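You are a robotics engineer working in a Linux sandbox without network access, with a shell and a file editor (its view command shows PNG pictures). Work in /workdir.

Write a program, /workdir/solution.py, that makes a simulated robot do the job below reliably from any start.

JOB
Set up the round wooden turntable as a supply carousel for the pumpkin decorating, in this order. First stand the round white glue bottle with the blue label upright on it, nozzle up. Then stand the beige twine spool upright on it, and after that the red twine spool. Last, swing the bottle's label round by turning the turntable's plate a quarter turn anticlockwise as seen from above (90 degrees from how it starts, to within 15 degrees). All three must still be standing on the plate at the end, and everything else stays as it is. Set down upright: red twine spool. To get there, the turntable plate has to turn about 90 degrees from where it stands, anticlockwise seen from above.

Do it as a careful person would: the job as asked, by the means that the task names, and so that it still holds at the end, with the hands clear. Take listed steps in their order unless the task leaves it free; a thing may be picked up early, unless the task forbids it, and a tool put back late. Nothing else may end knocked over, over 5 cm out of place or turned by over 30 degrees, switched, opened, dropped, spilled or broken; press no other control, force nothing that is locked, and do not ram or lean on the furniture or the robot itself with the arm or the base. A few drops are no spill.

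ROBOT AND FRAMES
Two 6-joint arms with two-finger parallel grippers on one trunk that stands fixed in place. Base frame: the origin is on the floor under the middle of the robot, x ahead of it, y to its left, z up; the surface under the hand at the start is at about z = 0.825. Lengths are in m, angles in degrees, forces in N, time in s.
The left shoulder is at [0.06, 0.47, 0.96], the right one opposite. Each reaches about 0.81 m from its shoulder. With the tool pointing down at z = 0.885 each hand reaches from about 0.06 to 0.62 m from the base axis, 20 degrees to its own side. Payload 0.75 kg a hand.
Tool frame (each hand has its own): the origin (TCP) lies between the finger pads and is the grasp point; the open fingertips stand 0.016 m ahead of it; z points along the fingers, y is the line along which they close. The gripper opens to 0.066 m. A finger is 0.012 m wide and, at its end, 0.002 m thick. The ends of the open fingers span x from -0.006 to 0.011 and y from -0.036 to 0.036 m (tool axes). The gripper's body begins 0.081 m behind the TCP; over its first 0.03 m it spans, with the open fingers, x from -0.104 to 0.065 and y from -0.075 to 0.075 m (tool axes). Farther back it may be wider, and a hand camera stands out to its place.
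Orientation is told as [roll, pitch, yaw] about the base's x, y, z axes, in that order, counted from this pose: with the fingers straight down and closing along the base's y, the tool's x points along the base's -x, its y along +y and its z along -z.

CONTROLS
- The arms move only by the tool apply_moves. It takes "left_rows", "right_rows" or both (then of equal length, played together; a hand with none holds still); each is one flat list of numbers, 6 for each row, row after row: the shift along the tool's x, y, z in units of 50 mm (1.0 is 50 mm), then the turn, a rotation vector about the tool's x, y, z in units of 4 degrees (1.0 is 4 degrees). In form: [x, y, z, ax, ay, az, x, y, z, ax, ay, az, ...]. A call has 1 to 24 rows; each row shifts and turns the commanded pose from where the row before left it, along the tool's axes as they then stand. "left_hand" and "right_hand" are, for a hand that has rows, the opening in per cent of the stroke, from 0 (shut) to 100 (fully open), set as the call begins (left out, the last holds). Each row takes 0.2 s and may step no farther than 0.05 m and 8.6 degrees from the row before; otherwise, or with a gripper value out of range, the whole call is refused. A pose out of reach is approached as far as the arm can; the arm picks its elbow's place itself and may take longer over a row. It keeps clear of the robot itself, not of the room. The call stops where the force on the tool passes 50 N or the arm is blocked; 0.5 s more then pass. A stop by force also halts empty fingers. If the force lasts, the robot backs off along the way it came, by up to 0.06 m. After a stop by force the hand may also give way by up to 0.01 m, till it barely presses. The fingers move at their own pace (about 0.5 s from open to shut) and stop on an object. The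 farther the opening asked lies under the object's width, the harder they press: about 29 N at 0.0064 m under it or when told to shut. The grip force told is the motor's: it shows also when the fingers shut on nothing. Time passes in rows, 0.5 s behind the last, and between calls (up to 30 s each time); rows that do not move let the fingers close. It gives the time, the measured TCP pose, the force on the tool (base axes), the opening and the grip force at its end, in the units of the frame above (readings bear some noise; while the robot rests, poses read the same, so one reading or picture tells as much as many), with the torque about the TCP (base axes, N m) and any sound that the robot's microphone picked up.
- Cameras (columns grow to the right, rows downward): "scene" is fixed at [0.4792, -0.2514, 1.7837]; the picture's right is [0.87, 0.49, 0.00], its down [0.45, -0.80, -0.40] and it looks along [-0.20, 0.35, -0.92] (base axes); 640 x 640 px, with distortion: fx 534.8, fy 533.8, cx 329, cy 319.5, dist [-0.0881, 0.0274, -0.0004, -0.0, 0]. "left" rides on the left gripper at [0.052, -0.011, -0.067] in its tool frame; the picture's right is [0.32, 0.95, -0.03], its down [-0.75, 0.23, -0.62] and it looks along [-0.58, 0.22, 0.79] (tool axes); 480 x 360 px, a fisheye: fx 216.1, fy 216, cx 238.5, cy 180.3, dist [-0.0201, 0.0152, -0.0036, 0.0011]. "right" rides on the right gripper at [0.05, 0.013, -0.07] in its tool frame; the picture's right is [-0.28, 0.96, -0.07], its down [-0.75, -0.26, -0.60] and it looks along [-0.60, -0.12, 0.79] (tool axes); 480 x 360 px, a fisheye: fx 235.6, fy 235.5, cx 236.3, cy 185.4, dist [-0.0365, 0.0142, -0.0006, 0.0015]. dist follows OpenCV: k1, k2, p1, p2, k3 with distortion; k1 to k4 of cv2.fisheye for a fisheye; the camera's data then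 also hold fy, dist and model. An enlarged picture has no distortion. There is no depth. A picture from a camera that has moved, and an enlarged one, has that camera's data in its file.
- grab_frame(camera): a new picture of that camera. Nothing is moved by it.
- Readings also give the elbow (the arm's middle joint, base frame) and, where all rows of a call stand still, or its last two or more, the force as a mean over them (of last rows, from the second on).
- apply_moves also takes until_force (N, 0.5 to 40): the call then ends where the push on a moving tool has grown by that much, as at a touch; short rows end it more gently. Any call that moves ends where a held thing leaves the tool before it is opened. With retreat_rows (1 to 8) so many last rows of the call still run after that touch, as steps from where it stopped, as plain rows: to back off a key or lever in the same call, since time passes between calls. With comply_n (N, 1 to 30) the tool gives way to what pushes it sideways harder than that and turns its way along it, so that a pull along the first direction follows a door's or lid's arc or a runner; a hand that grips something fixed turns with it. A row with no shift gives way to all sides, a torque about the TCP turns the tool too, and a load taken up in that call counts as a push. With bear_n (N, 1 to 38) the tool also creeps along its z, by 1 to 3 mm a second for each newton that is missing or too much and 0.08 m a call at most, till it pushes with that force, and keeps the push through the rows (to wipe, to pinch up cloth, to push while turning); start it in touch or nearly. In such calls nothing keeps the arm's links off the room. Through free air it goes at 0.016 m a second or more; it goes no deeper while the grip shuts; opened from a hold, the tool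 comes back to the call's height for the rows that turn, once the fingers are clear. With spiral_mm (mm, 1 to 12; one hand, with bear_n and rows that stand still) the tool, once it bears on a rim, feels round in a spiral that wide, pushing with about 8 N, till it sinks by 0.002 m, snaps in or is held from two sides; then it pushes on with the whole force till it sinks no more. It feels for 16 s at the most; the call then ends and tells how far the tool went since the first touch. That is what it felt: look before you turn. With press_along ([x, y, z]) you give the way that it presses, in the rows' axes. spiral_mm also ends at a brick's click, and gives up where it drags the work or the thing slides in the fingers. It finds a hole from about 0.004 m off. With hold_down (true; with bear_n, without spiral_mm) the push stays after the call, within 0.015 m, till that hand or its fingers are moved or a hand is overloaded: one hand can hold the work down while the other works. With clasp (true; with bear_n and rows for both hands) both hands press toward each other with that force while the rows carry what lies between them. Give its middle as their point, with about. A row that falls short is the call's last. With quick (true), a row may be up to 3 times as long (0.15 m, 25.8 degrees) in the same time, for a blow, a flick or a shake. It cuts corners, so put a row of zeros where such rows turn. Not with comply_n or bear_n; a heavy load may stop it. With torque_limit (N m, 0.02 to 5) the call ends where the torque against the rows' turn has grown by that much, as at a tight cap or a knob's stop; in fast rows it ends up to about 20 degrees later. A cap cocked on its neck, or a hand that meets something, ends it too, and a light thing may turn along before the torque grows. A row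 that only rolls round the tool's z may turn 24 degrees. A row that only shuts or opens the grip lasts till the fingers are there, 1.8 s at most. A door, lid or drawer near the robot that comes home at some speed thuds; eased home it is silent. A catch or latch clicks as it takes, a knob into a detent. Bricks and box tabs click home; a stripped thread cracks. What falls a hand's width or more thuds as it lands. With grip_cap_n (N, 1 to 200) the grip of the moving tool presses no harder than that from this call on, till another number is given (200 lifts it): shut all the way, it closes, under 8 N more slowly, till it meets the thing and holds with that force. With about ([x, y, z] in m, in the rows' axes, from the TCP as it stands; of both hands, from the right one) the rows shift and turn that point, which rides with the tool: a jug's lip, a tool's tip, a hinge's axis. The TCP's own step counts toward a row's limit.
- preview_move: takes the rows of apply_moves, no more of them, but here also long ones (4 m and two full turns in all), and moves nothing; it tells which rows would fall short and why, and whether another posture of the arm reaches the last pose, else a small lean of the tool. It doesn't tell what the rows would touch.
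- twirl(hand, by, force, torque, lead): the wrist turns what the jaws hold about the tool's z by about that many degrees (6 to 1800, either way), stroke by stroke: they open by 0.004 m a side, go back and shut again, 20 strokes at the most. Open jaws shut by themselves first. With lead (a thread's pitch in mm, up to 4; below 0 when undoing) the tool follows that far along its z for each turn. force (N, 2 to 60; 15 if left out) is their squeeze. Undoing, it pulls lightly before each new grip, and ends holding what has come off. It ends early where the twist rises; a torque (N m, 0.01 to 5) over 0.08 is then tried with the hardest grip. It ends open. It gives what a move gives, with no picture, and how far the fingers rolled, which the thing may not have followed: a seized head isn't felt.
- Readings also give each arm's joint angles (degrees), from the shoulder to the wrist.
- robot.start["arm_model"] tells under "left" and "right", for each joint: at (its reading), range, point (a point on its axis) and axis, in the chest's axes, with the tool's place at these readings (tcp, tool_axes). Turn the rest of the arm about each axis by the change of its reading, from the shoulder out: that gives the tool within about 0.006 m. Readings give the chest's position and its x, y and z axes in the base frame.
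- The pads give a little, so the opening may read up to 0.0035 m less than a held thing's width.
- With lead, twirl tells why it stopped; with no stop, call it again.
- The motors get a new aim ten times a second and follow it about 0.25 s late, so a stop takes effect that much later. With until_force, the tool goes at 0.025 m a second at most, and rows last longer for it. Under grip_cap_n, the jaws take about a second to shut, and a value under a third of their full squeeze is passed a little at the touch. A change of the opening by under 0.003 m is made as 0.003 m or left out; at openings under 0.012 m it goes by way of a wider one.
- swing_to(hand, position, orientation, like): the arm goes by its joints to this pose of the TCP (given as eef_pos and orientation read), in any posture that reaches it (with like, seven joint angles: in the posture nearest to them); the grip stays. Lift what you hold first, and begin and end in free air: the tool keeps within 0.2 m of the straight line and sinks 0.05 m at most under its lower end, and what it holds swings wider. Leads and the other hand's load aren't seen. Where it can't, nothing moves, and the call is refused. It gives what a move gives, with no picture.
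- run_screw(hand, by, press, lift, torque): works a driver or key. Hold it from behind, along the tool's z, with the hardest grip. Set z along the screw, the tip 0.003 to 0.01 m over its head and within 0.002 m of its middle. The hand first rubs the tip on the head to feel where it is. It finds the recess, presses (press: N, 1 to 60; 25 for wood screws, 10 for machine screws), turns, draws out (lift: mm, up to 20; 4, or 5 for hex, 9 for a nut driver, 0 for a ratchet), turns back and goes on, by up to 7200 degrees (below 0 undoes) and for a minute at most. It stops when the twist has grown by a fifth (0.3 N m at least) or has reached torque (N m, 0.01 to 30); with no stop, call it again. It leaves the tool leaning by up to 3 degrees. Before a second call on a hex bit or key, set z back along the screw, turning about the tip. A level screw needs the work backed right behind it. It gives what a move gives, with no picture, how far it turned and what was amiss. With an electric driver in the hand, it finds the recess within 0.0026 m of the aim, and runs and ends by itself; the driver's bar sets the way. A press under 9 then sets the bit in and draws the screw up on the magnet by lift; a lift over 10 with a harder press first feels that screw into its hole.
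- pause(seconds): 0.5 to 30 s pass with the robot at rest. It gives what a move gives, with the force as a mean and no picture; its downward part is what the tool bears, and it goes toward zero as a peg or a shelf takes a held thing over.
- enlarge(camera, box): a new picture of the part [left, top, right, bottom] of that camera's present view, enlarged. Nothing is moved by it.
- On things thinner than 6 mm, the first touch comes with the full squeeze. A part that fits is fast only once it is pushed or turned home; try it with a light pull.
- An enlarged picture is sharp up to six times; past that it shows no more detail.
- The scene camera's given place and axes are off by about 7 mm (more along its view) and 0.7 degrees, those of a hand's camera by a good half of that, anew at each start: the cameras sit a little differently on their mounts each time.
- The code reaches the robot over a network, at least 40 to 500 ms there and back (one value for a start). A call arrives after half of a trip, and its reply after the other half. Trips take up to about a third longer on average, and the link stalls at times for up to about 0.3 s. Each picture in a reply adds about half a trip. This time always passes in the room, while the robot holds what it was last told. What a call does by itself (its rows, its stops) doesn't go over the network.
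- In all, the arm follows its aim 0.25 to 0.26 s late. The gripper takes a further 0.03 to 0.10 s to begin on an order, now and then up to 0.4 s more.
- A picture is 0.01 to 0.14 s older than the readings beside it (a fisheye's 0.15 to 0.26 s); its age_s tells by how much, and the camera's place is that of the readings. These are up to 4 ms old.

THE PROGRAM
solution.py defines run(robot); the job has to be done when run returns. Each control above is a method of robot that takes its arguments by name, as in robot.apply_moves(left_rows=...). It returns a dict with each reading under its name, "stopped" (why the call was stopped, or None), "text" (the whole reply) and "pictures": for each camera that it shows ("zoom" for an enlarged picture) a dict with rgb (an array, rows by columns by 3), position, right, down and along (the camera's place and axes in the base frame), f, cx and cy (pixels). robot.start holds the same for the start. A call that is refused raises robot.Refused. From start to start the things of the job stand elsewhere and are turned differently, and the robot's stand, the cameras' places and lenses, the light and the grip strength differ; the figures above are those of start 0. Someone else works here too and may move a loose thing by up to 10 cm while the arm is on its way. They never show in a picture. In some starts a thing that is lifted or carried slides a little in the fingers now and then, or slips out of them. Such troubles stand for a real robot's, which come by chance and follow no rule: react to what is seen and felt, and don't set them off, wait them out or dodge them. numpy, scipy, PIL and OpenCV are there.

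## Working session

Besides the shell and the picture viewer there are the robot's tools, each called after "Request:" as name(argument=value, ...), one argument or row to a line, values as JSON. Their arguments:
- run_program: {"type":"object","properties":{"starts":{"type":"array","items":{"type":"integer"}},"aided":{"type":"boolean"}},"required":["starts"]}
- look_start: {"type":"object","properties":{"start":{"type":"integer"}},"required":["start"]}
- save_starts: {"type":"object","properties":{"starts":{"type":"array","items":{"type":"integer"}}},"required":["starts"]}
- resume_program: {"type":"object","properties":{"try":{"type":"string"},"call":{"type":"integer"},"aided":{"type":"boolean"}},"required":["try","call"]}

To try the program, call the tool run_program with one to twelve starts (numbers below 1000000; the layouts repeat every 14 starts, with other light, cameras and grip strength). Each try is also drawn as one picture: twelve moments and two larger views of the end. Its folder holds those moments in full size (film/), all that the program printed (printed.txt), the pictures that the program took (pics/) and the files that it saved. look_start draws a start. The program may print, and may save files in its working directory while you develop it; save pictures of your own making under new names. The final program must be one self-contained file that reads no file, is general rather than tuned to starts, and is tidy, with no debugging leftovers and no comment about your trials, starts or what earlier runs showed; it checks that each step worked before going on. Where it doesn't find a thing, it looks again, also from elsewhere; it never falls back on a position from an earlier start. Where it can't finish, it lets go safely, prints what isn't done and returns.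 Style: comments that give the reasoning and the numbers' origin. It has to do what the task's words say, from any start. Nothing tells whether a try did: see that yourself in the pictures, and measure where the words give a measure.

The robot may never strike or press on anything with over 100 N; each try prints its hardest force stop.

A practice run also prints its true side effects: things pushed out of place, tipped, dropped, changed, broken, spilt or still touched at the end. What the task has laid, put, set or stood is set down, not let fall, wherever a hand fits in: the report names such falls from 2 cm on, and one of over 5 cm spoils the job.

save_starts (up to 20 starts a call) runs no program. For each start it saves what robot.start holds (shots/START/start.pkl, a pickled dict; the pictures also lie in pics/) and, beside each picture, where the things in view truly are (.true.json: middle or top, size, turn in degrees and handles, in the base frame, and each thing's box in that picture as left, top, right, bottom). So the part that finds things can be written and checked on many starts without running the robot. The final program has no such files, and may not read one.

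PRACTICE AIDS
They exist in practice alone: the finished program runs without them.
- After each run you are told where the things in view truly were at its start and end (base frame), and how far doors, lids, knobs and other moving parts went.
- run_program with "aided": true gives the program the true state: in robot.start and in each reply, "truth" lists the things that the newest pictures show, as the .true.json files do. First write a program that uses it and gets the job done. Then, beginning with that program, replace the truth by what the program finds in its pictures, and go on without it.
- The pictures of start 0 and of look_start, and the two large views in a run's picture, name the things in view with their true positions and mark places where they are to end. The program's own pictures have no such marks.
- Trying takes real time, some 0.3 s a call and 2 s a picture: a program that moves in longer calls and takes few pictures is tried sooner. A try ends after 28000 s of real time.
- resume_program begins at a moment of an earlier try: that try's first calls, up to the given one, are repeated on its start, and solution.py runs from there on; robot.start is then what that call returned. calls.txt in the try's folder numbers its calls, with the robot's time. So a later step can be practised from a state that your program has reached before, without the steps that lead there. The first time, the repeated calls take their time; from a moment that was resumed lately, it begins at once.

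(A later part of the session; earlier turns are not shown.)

View /workdir/v/t0.png

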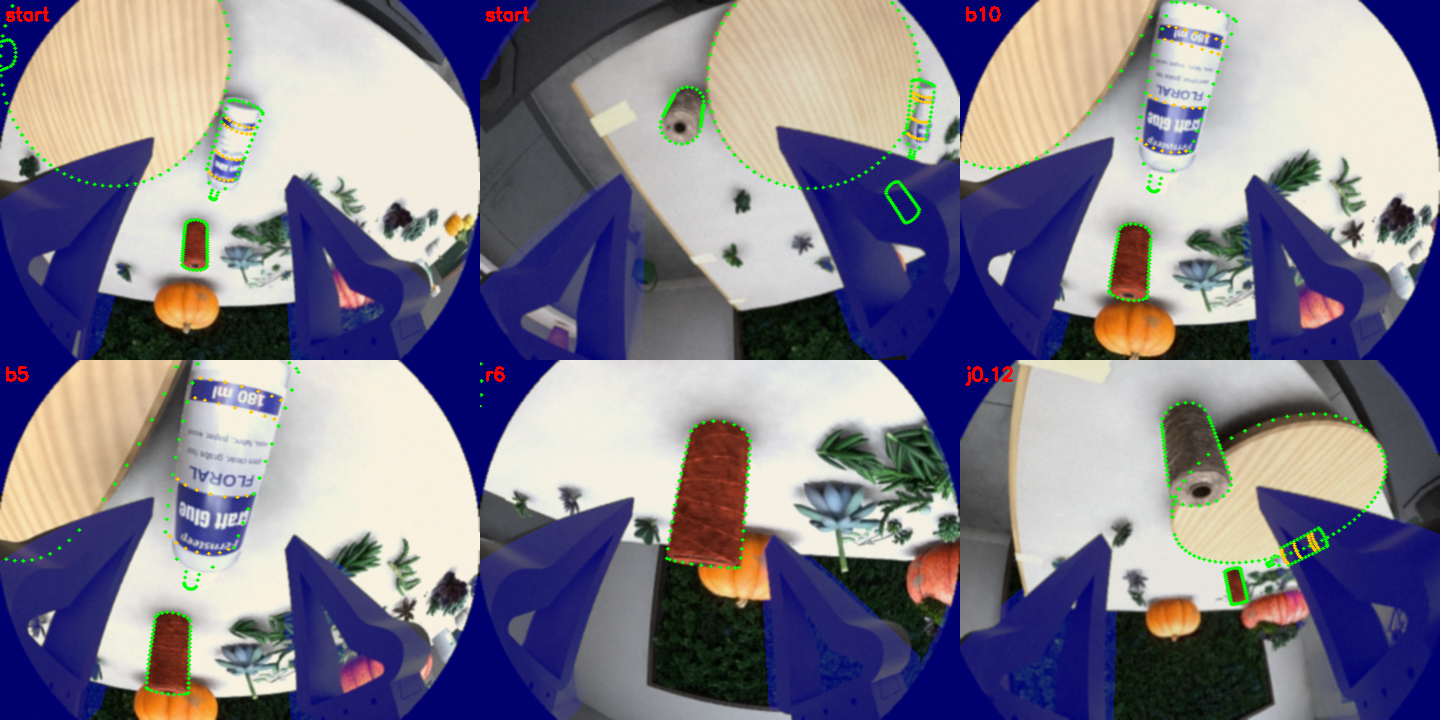

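```bash
cd /workdir && ls -la . parts dev runs | head -100 && wc -l parts/*.py && cat parts/10_base.py parts/20_kin.py parts/30_arm.py
```

```text
.:
total 52
drwxr-xr-x  9 agent agent  4096 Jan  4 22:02 .
drwxr-xr-x 22 root  root   4096 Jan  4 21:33 ..
drwxr-xr-x  2 agent agent  4096 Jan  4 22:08 dev
drwxr-xr-x  2 agent agent  4096 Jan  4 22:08 parts
drwxr-xr-x  2 agent agent  4096 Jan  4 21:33 pics
drwxr-xr-x  9 agent agent  4096 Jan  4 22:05 runs
drwxr-xr-x 62 agent agent  4096 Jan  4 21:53 shots
-rw-r--r--  1 agent agent 16374 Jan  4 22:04 solution.py
drwxr-xr-x  3 agent agent  4096 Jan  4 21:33 start0
drwxr-xr-x  2 agent agent  4096 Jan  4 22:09 v

dev:
total 40
drwxr-xr-x 2 agent agent 4096 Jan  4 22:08 .
drwxr-xr-x 9 agent agent 4096 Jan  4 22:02 ..
-rw-r--r-- 1 agent agent 3727 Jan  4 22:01 exp1.py
-rw-r--r-- 1 agent agent 2393 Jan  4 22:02 exp2.py
-rw-r--r-- 1 agent agent 1307 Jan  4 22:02 exp3.py
-rw-r--r-- 1 agent agent  611 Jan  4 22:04 exp4.py
-rw-r--r-- 1 agent agent 1739 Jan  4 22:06 exp5.py
-rw-r--r-- 1 agent agent 2353 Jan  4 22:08 lib.py
-rw-r--r-- 1 agent agent  823 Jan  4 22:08 t1.py
-rw-r--r-- 1 agent agent 2460 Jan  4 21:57 tru.py

parts:
total 60
drwxr-xr-x 2 agent agent  4096 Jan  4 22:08 .
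drwxr-xr-x 9 agent agent  4096 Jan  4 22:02 ..
-rw-r--r-- 1 agent agent  2165 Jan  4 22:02 10_base.py
-rw-r--r-- 1 agent agent  3991 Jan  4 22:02 20_kin.py
-rw-r--r-- 1 agent agent  6488 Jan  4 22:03 30_arm.py
-rw-r--r-- 1 agent agent  6385 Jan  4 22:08 40_shapes.py
-rw-r--r-- 1 agent agent  5639 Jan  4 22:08 50_view.py
-rw-r--r-- 1 agent agent 19322 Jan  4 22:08 60_world.py

runs:
total 36
drwxr-xr-x 9 agent agent 4096 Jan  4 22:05 .
drwxr-xr-x 9 agent agent 4096 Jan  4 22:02 ..
drwxr-xr-x 4 agent agent 4096 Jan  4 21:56 004_start0
drwxr-xr-x 4 agent agent 4096 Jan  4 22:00 005_start0
drwxr-xr-x 4 agent agent 4096 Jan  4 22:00 005_start2
drwxr-xr-x 4 agent agent 4096 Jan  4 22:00 005_start46
drwxr-xr-x 4 agent agent 4096 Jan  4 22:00 005_start9
drwxr-xr-x 4 agent agent 4096 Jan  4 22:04 006_start28
drwxr-xr-x 4 agent agent 4096 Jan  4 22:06 007_start28
   74 parts/10_base.py
   74 parts/20_kin.py
  130 parts/30_arm.py
  114 parts/40_shapes.py
   96 parts/50_view.py
  344 parts/60_world.py
  832 total
"""Stand the glue bottle and two twine spools on the turntable, then turn its plate a quarter turn.

The readings of the hands are degrees off and no height is known beforehand, so one estimate holds
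the table's height, the things' places and sizes, and the errors of the cameras and arms. Every
picture refines it through the outlines of the things. Grips and places are chosen by trying
candidates against the arms' reach and the room around them.
"""
import itertools

import cv2
import numpy as np
from scipy.spatial.transform import Rotation

UP = np.array([0.0, 0.0, 1.0])
DEG = np.pi / 180
TOOL_DOWN = np.diag([-1.0, 1.0, -1.0])  # the tool's axes at orientation [0, 0, 0]
STROKE = 0.066                          # the gripper's full opening
TIP = 0.016                             # the fingertips stand this far ahead of the TCP
HANDS = ("left", "right")


class Setback(Exception):
    """A step did not work; it may be tried again after a new look."""


def unit(v):
    return v / np.maximum(np.linalg.norm(v, axis=-1, keepdims=True), 1e-12)


def dot(a, b):
    return np.sum(a * b, axis=-1)


def wrap(angle, period=2 * np.pi):
    return (angle + period / 2) % period - period / 2


def level(heading):
    """The level unit vector(s) with this heading."""
    return np.stack([np.cos(heading), np.sin(heading), np.zeros_like(heading)], axis=-1)


def heading_of(v):
    return np.arctan2(v[..., 1], v[..., 0])


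def turn(vector):
    """The rotation matrix (or a stack of them) for rotation vectors."""
    return Rotation.from_rotvec(vector).as_matrix()


def turn_vector(matrix):
    return Rotation.from_matrix(matrix).as_rotvec()


def about(axis, angles):
    """A stack of rotations about one coordinate axis (0, 1 or 2)."""
    i, j = (axis + 1) % 3, (axis + 2) % 3
    out = np.zeros(np.shape(angles) + (3, 3))
    out[..., axis, axis] = 1
    out[..., i, i] = out[..., j, j] = np.cos(angles)
    out[..., j, i] = np.sin(angles)
    out[..., i, j] = -out[..., j, i]
    return out


def apply(matrices, vectors):
    return np.einsum("...ij,...j->...i", matrices, vectors)


def inverse(matrices):
    return np.swapaxes(matrices, -1, -2)


# ------------------------------------------------------------------------------------ kinematics

class Chain:
    """One arm's joints: waist, shoulder, elbow and a wrist of three axes that meet in a point."""

    USED = [0, 1, 3, 4, 5, 6]  # the third of the seven readings is a fixed joint
    FLANGE = np.array([[0.0, 0, 1], [0, 1, 0], [-1, 0, 0]])  # the tool's z lies along the last link

    def __init__(self, model, chest):
        points = np.array(model["point"]) + chest
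        self.shoulder = points[1]
        self.upper = np.linalg.norm(points[3] - points[1])
        self.fore = np.linalg.norm(points[5] - points[3])
        self.last = np.linalg.norm(np.array(model["tcp"]) + chest - points[5])
        self.range = np.array(model["range"])[self.USED] * DEG
        # The left arm mirrors the right one: its waist and rolls count the other way.
        side = np.sign(model["axis"][0][2])
        self.signs = np.array([side, 1, 1, side, 1, side])
        # The upper arm is cranked: it leans forward by this much at a shoulder reading of zero.
        upper = points[3] - points[1]
        ahead = level(side * model["at"][0] * DEG)
        self.crank = np.arctan2(upper @ ahead, upper[2]) - model["at"][1] * DEG

    def frames(self, joints):
        """The axes of the six links, and the places of elbow, wrist and TCP."""
        q = np.moveaxis(joints * self.signs, -1, 0)
        angles = [q[0], q[1] + self.crank - np.pi / 2, q[2] - self.crank, q[3], q[4], q[5]]
        steps = [about(axis, angle) for axis, angle in zip((2, 1, 1, 0, 1, 0), angles)]
        links = list(itertools.accumulate(steps, np.matmul))
        elbow = self.shoulder + self.upper * links[1][..., 0]
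        wrist = elbow + self.fore * links[2][..., 0]
        return links, elbow, wrist, wrist + self.last * links[5][..., 0]

    def pose(self, joints):
        links, _, _, tcp = self.frames(joints)
        return tcp, links[5] @ self.FLANGE

    def jacobian(self, joints):
        """The tool's shift and turn (rows, base axes) for each joint's turn (columns)."""
        step = 1e-4
        place, axes = self.pose(joints)
        places, turned = self.pose(joints + step * np.eye(6))
        return np.hstack([places - place, turn_vector(turned @ axes.T)]).T / step

    def solve(self, place, axes, near=None):
        """Joints for poses (elbow up) and the angle left to the nearest limit (below 0: no reach).

        Of the wrist's two ways to a pose it takes the one nearer to `near`, or else the less rolled.
        """
        wrist = place - self.last * axes[..., 2] - self.shoulder
        span = np.linalg.norm(wrist, axis=-1)
        cosine = (span ** 2 - self.upper ** 2 - self.fore ** 2) / (2 * self.upper * self.fore)
        bend = np.arccos(np.clip(cosine, -1, 1))
        rise = np.arcsin(wrist[..., 2] / span) + np.arctan2(
            self.fore * np.sin(bend), self.upper + self.fore * np.cos(bend))
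        waist = heading_of(wrist)
        rest = inverse(about(2, waist) @ about(1, bend - rise)) @ axes @ self.FLANGE.T
        ways = []
        for sign in (1, -1):
            roll = np.arctan2(sign * rest[..., 1, 0], -sign * rest[..., 2, 0])
            pitch = sign * np.arccos(np.clip(rest[..., 0, 0], -1, 1))
            end = inverse(about(0, roll) @ about(1, pitch)) @ rest
            ways.append(self.signs * np.stack(
                [waist, np.pi / 2 - rise - self.crank, bend + self.crank, roll, pitch,
                 np.arctan2(end[..., 2, 1], end[..., 1, 1])], axis=-1))
        spare = [np.minimum(q - self.range[:, 0], self.range[:, 1] - q).min(-1) for q in ways]
        near = np.zeros(6) if near is None else near
        cost = [np.abs(q - near)[..., [3, 5]].sum(-1) + 100 * (s < 0) for q, s in zip(ways, spare)]
        first = cost[0] <= cost[1]
        # A straight elbow is a limit as well.
        spare = np.minimum(np.where(first, *spare), np.where(cosine < 1, bend, -1.0))
        return np.where(first[..., None], *ways), spare


# ---------------------------------------------------------------------------------------- motion

class Arm:
    """Moves one arm so that its readings arrive where they are wanted, in spite of soft joints."""

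    ROW_SHIFT, ROW_TURN = 0.05, 4 * DEG            # the units of a row
    LAGGING = np.array([1, 1, 1, 0, 1, 0], bool)   # the two rolls bear no weight and hardly lag

    def __init__(self, robot, hand):
        self.robot, self.hand = robot, hand
        self.chain = Chain(robot.start["arm_model"][hand], np.array(robot.start["chest position"]))
        self.aim = None               # the commanded joints; unknown until a swing has set them
        self.trim = np.zeros((2, 6))  # what the lag had beyond the rule, counting down and up
        self.way = np.zeros(6, int)   # 1 where a joint last counted up
        self.note(robot.start)

    def note(self, reply):
        self.joints = np.array(reply[self.hand + "_joint angles"])[Chain.USED] * DEG
        self.width = reply[self.hand + "_gripper_width"]
        self.place, self.axes = self.chain.pose(self.joints)
        if reply["stopped"]:
            self.aim = None
            raise Setback(f"the {self.hand} arm stopped: {reply['stopped']}")

    def call(self, control, **arguments):
        try:
            self.note(getattr(self.robot, control)(**arguments))
        except self.robot.Refused as refusal:
            raise Setback(f"the {self.hand} arm's move was refused: {refusal}") from refusal

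    def lag(self, joints):
        """How far each joint stays behind its command, for the way that it last went.

        The figures (degrees) are command less reading for this kind of arm. Friction and sag add
        up when a joint lifts, and at the shoulder both grow with the links' levers.
        """
        links, elbow, wrist, tcp = self.chain.frames(joints)
        levers = np.diff([self.chain.shoulder, elbow, wrist, tcp], axis=0) @ links[0][:, 0]
        load = levers @ [5.0, 2.3, 1.4]
        rule = np.array([[-0.15, -0.9 - load, -0.9, 0, -0.35, 0],
                         [0.15, 0.2 - 0.38 * load, 0.1, 0, 0.2, 0]]) * DEG
        return (rule + self.trim)[self.way, np.arange(6)]

    def aim_for(self, joints, before):
        """The command that brings the joints there from `before`."""
        moving = np.abs(joints - before) > 0.03 * DEG
        self.way = np.where(moving, joints > before, self.way).astype(int)
        return joints + self.lag(joints)

    def learn(self, wanted):
        """After a move through free air, what is missing is lag that the rule did not foresee."""
        index = self.way, np.arange(6)
        missing = np.where(self.LAGGING, wanted - self.joints, 0)
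        self.trim[index] = np.clip(self.trim[index] + missing, -1.5 * DEG, 1.5 * DEG)

    def swing(self, joints):
        """Go there joint by joint, through free air."""
        aim = self.aim_for(joints, self.joints)
        place, axes = self.chain.pose(aim)
        # Roll is taken from what yaw and pitch leave, which stays exact for a level tool too.
        turned = axes @ TOOL_DOWN
        yaw = heading_of(turned[:, 0])
        pitch = np.arctan2(-turned[2, 0], np.hypot(*turned[:2, 0]))
        rest = (about(2, yaw) @ about(1, pitch)).T @ turned
        orientation = np.array([np.arctan2(rest[2, 1], rest[1, 1]), pitch, yaw]) / DEG
        self.call("swing_to", hand=self.hand, position=place.tolist(),
                  orientation=orientation.tolist(), like=np.insert(aim / DEG, 2, 0).tolist())
        self.aim = aim

    def follow(self, poses, opening=None):
        """Pass through the poses, one a row, and return the joints wanted at the last."""
        if self.aim is None:
            self.swing(self.joints)
        joints, aim, rows = self.joints, self.aim, []
        for place, axes in poses:
            before = joints
            joints, spare = self.chain.solve(place, axes, near=before)
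            if spare < 0:
                raise Setback(f"the {self.hand} arm cannot reach that far")
            last, aim = aim, self.aim_for(joints, before)
            # A joint that reverses makes the command jump, which may take more than one row.
            steps = [self.chain.pose(last)]
            steps += between(steps[0], self.chain.pose(aim), 0.045, 8 * DEG)
            for (p0, a0), (p1, a1) in zip(steps, steps[1:]):
                rows += [*((p1 - p0) @ a0 / self.ROW_SHIFT), *(turn_vector(a0.T @ a1) / self.ROW_TURN)]
        self.rows(rows, opening)
        self.aim = aim
        return joints

    def rows(self, rows, opening=None):
        arguments = {self.hand + "_rows": [float(value) for value in rows]}
        if opening is not None:
            arguments[self.hand + "_hand"] = float(np.clip(100 * opening / STROKE, 0, 100))
        self.call("apply_moves", **arguments)

    def line(self, place, axes, within=0.002, pace=0.015):
        """Go straight there through free air (pace: metres a row) and correct what is missing."""
        for _ in range(3):
            self.learn(self.follow(between((self.place, self.axes), (place, axes), pace, 4 * DEG)))
            if np.linalg.norm(self.place - place) < within:
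                break

    def open_to(self, opening):
        """Move the fingers only; three still rows cover their 0.5 s stroke and a late start."""
        self.rows([0] * 18, opening)

    def lower_to_touch(self, depth):
        """Sink in 4 mm steps until the readings stop following; tell whether they did.

        Friction drowns a light touch in the force reading, but the arm is a spring of about
        0.7 N/mm: a command 4 to 8 mm under the touch presses with only a few newtons.
        """
        step, start, axes = 0.004, self.place, self.axes
        for sunk in np.arange(step, depth + step, step):
            height = self.place[2]
            self.follow([(start - sunk * UP, axes)])
            held_back = self.place[2] - (start[2] - sunk)
            if held_back > 2 * step or (held_back > step and height - self.place[2] < 0.5 * step):
                return True
        return False


def between(start, end, shift, angle):
    """Poses on the straight way after `start` up to `end`, at most this shift and angle apart."""
    (p0, a0), (p1, a1) = start, end
    whole = turn_vector(a1 @ a0.T)
    count = int(max(np.linalg.norm(p1 - p0) / shift, np.linalg.norm(whole) / angle)) + 1
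    return [(p0 + s * (p1 - p0), turn(s * whole) @ a0) for s in np.arange(1, count + 1) / count]
```

```bash
cd /workdir && cat parts/40_shapes.py parts/50_view.py
```

```text
# ---------------------------------------------------------------------------------------- shapes

def finger_balls(opening):
    """The two fingers as balls (x, y, z, radius in tool axes): wedges that grow behind the tips."""
    balls = []
    for back in (0.003, 0.012, 0.024, 0.038, 0.056, 0.076):
        thick, wide = 0.0015 + 0.125 * back, 0.006 + 0.3 * back
        for side, across in itertools.product((-1, 1), (-1, 0, 1)):
            balls.append([0.002 + across * (wide - thick), side * (opening / 2 + thick), TIP - back, thick])
    return np.array(balls)


# The rest of a hand: the rail (0.15 m wide, from 0.081 m behind the TCP), the camera on the +x
# side, the bracket on the -x side, and the wrist.
HAND_BALLS = np.array(
    [[x, y, -0.1, 0.021] for x in (-0.016, 0.016) for y in np.linspace(-0.058, 0.058, 5)]
    + [[0.051, y, -0.077, 0.016] for y in (-0.013, 0.013)]
    + [[-0.055, 0, -0.12, 0.022], [-0.088, 0, -0.112, 0.031], [0, 0, -0.14, 0.04], [0, 0, -0.19, 0.04]])


def posed(balls, place, axes):
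    """Balls given in a frame, seen from outside it; the frame may be a stack of frames."""
    centres = place[..., None, :] + balls[..., :3] @ inverse(axes)
    return np.concatenate([centres, np.broadcast_to(balls[..., 3:], centres.shape[:-1] + (1,))], axis=-1)


def arm_balls(chain, joints):
    """The hand (without fingers), forearm and upper arm as balls in the base frame."""
    links, elbow, _, tcp = chain.frames(joints)
    link = np.array([[along, 0, 0, 0.042] for along in np.linspace(0.06, 0.3, 5)])
    return np.concatenate([posed(HAND_BALLS, tcp, links[5] @ Chain.FLANGE), posed(link, elbow, links[2]),
                           posed(link, chain.shoulder, links[1])], axis=-2)


class Thing:
    """A round thing. Its own frame has the origin at its middle and z toward its top.

    radius and slender (length over radius) are (typical value, spread): first guesses that the
    pictures replace. parts are cylinders (from, to, width), in shares of its length and radius.
    """

    def __init__(self, name, colour, radius, slender, parts=((0, 1, 1),), bands=(), pedestal=0.0):
        self.name, self.colour, self.parts, self.bands, self.pedestal = name, colour, parts, bands, pedestal
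        self.guess = np.transpose([radius, slender])
        self.support = None    # "table", "plate" or the hand that holds it; None while it is lost
        self.lying = False
        self.axes = np.eye(3)  # its axes in the support's frame, before the estimated small turn

    def outline(self, eye, radius, length):
        """The silhouette seen from `eye` (a stack of places, in the thing's frame)."""
        ring = level(np.linspace(0, 2 * np.pi, 72 if self.pedestal else 20, endpoint=False))
        rims = [(self.parts[0][0], self.parts[0][2], -1), (self.parts[-1][1], self.parts[-1][2], 1)]
        radius, length, eye = radius[:, None, None], length[:, None, None], eye[:, None]
        pieces = []
        for share, width, facing in rims:
            # A rim is on the silhouette where just one of the two faces that meet there is in view.
            points = ring * width * radius + (share - 0.5) * length * UP
            shown = (dot(eye - points, ring) > 0) != (facing * (eye - points)[..., 2] > 0)
            pieces.append((points, np.cross(UP, ring), ring + facing * UP, shown))
        if not self.pedestal:
            for (low, high, width), side in itertools.product(self.parts, (-1, 1)):
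                grazing = width * radius[..., 0] / np.linalg.norm(eye[..., :2], axis=-1)
                out = level(heading_of(eye) + side * np.arccos(np.minimum(grazing, 1)))
                shares = np.linspace(low, high, int(14 * (high - low)) + 3)[1:-1, None]
                pieces.append((out * width * radius + (shares - 0.5) * length * UP, UP, out, grazing < 1))
        return edge_set(pieces, eye)

    def label(self, eye, radius, length):
        """The upper and lower borders of the blue bands, on the side that faces `eye`."""
        radius, length, eye = radius[:, None, None], length[:, None, None], eye[:, None]
        out = level(heading_of(eye) + np.linspace(-50, 50, 7) * DEG)
        pieces = []
        for band in self.bands:
            for share, facing in zip(band, (-1, 1)):
                points = out * radius + (share - 0.5) * length * UP
                pieces.append((points, np.cross(UP, out), facing * UP, dot(unit(eye - points), out) > 0.2))
        return edge_set(pieces, eye)

    def features(self):
        """The kinds of edge to look for, each with the colour on its inner side."""
        return [(self.outline, self.colour)] + ([(self.label, "blue")] if self.bands else [])

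    def balls(self, radius, length):
        """The thing as balls in its own frame, with small ones for the corner round its foot."""
        balls = [[*(0.75 * radius * level(angle) + (0.25 * radius - length / 2) * UP), 0.3 * radius]
                 for angle in np.arange(6) * 60 * DEG]
        for low, high, width in self.parts:
            inset = min(width * radius, (high - low) * length / 2)
            heights = np.linspace((low - 0.5) * length + inset, (high - 0.5) * length - inset, 4)
            balls += [[0, 0, height, width * radius] for height in np.unique(heights.round(4))]
        return np.array(balls)


def edge_set(pieces, eye):
    """Join pieces (points, tangent, outward, shown) into points, normals across the view, shown."""
    joined = [], [], []
    for points, tangent, outward, shown in pieces:
        normals = unit(np.cross(tangent, points - eye))
        joined[0].append(np.broadcast_to(points, normals.shape))
        joined[1].append(normals * np.sign(dot(normals, outward))[..., None])
        joined[2].append(np.broadcast_to(shown, normals.shape[:-1]))
    return [np.concatenate(part, axis=1) for part in joined]


def things_of_the_job():
    """The plate, then the things in the order in which they go on it; proportions are from pictures."""
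    return [
        Thing("turntable", "wood", (0.16, 0.025), (0.118, 0.004), pedestal=0.136),
        Thing("glue bottle", "pale", (0.023, 0.002), (6.67, 0.08),
              parts=((0, 0.77, 1), (0.83, 0.9, 0.58), (0.9, 1.035, 0.22)), bands=((0.112, 0.172), (0.433, 0.668))),
        Thing("beige spool", "beige", (0.022, 0.002), (4.2, 0.3)),
        Thing("red spool", "red", (0.022, 0.002), (4.2, 0.3))]


# -------------------------------------------------------------------------------------- pictures

def ramp(value, zero, one):
    return np.clip((value - zero) / (one - zero), 0, 1)


class View:
    """One picture with its lens, and maps (0 to 1) of what each pixel's colour could belong to."""

    def __init__(self, picture, arm=None):
        self.camera = arm.hand if arm else "scene"
        self.joints = arm.joints if arm else None
        self.place, self.axes = camera_pose(picture)
        self.fisheye = picture.get("model") == "fisheye"
        self.f = picture["f"]
        self.scale = np.array([self.f, picture.get("fy", self.f)])
        self.middle = np.array([picture["cx"], picture["cy"]])
        # Both lens models come down to a table of the image radius by the angle off the axis
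        # (the tangential terms are far under a pixel).
        k = picture.get("dist", np.zeros(5))
        self.angles = np.linspace(0, (95 if self.fisheye else 55) * DEG, 400)
        plain = self.angles if self.fisheye else np.tan(self.angles)
        self.radii = plain * np.polyval([*k[3::-1], 1] if self.fisheye else [k[4], k[1], k[0], 1], plain ** 2)
        self.image, self.maps = self.colours(picture["rgb"])
        self.maps["open"] = np.ones(self.image.shape[:2], np.float32)
        if self.fisheye:  # black outside its image circle
            black = cv2.morphologyEx(np.uint8(picture["rgb"].max(2) < 10), cv2.MORPH_OPEN, np.ones((5, 5)))
            self.maps["open"] -= cv2.dilate(black, np.ones((9, 9)))

    @staticmethod
    def colours(rgb):
        """Colours count relative to the table's white paper, which takes out light and colour cast."""
        image = cv2.GaussianBlur(rgb.astype(np.float32), (0, 0), 0.8)
        unclipped = image[image.max(2) < 250]
        # Nothing else that is large has as much blue in it as the paper.
        image /= np.median(unclipped[unclipped[:, 2] >= np.percentile(unclipped[:, 2], 92)], axis=0)
        red, green, blue = cv2.split(cv2.GaussianBlur(image, (0, 0), 0.7))
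        warm = (red - blue) / (red + blue + 0.05)
        hue = (green - blue) / np.maximum(red - blue, 0.01)  # 0 for red, 0.5 for orange, 1 for yellow
        tan = ramp(hue, 0.15, 0.3) * ramp(hue, 1.4, 1.15) * ramp(warm, 0.48, 0.4)
        maps = {"wood": tan * ramp(warm, 0.04, 0.1) * np.maximum(ramp(green, 0.55, 0.7), ramp(warm, 0.17, 0.22)),
                "beige": tan * ramp(warm, 0.03, 0.07) * ramp(green, 0.82, 0.7),
                "red": ramp(warm, 0.2, 0.35) * ramp(hue, 0.36, 0.26),
                "blue": ramp(warm, -0.1, -0.2) * ramp((blue - green) / (blue + 0.05), 0.12, 0.25),
                "green": ramp((green - np.maximum(red, 0.9 * blue)) / (green + 0.05), 0.12, 0.2),
                "paper": ramp(np.abs(warm), 0.08, 0.05) * ramp(green, 0.55, 0.7)}
        maps["pale"] = np.maximum(ramp(warm, 0.09, 0.05) * ramp(blue, 0.3, 0.45), maps["blue"])
        return image, {name: values.astype(np.float32) for name, values in maps.items()}

    def pixels(self, points):
        """Where points given in the camera's axes show."""
        off = np.maximum(np.hypot(points[..., 0], points[..., 1]), 1e-9)
        radius = np.interp(np.arctan2(off, points[..., 2]), self.angles, self.radii, right=10.0)
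        return points[..., :2] * (radius / off)[..., None] * self.scale + self.middle

    def rays(self, pixels):
        """The directions, in the camera's axes, in which pixels look."""
        flat = (pixels - self.middle) / self.scale
        angle = np.interp(np.linalg.norm(flat, axis=-1), self.radii, self.angles)[..., None]
        return np.concatenate([unit(flat) * np.sin(angle), np.cos(angle)], axis=-1)

    def sample(self, name, pixels):
        """A map (or with None the picture) at a two-dimensional array of pixels; 0 outside."""
        return cv2.remap(self.maps[name] if name else self.image, pixels.astype(np.float32), None, cv2.INTER_LINEAR)

    def cover(self, balls):
        """Mark as hidden what lies behind the hull of these balls (camera's axes)."""
        ahead = unit(balls[:, :3])
        across = unit(np.cross(ahead, [0.0, 1.0, 0.0]))
        rim = np.concatenate([balls[:, :3] + balls[:, 3:] * apply(turn(angle * ahead), across)
                              for angle in np.arange(8) * 45 * DEG])
        rim = rim[unit(rim)[:, 2] > np.cos(self.angles[-1])]
        if len(rim) > 2:
            cv2.fillConvexPoly(self.maps["open"], cv2.convexHull(np.int32(self.pixels(rim).round())), 0)

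    def fingertip(self, expected, side):
        """The pixel of an open finger's top inner corner, if it stands against a light ground."""
        left, top = np.int32(expected) - 30  # a mount that is 12 mm off shifts it by about 30 px
        window = self.image[max(top, 0):top + 75, max(left, 0):left + 60].max(2)
        dark, light = np.percentile(window, [10, 90])
        if min(left, top) < 0 or light < 2.2 * dark:
            return None
        _, labels = cv2.connectedComponents(np.uint8(window < (dark + light) / 2))
        rows, columns = np.nonzero(labels == np.bincount(labels[labels > 0]).argmax())
        # A finger ends in a point; anything dark that joins it makes the top blunt or cuts it off.
        if rows.min() < 3 or np.sum(rows < rows.min() + 6) > 150:
            return None
        columns = columns[rows <= rows.min() + 1]
        return np.array([left + (columns.max() if side < 0 else columns.min()), top + rows.min()], float)


def camera_pose(picture):
    u, _, vt = np.linalg.svd(np.transpose([picture["right"], picture["down"], picture["along"]]))
    return np.array(picture["position"]), u @ vt
```

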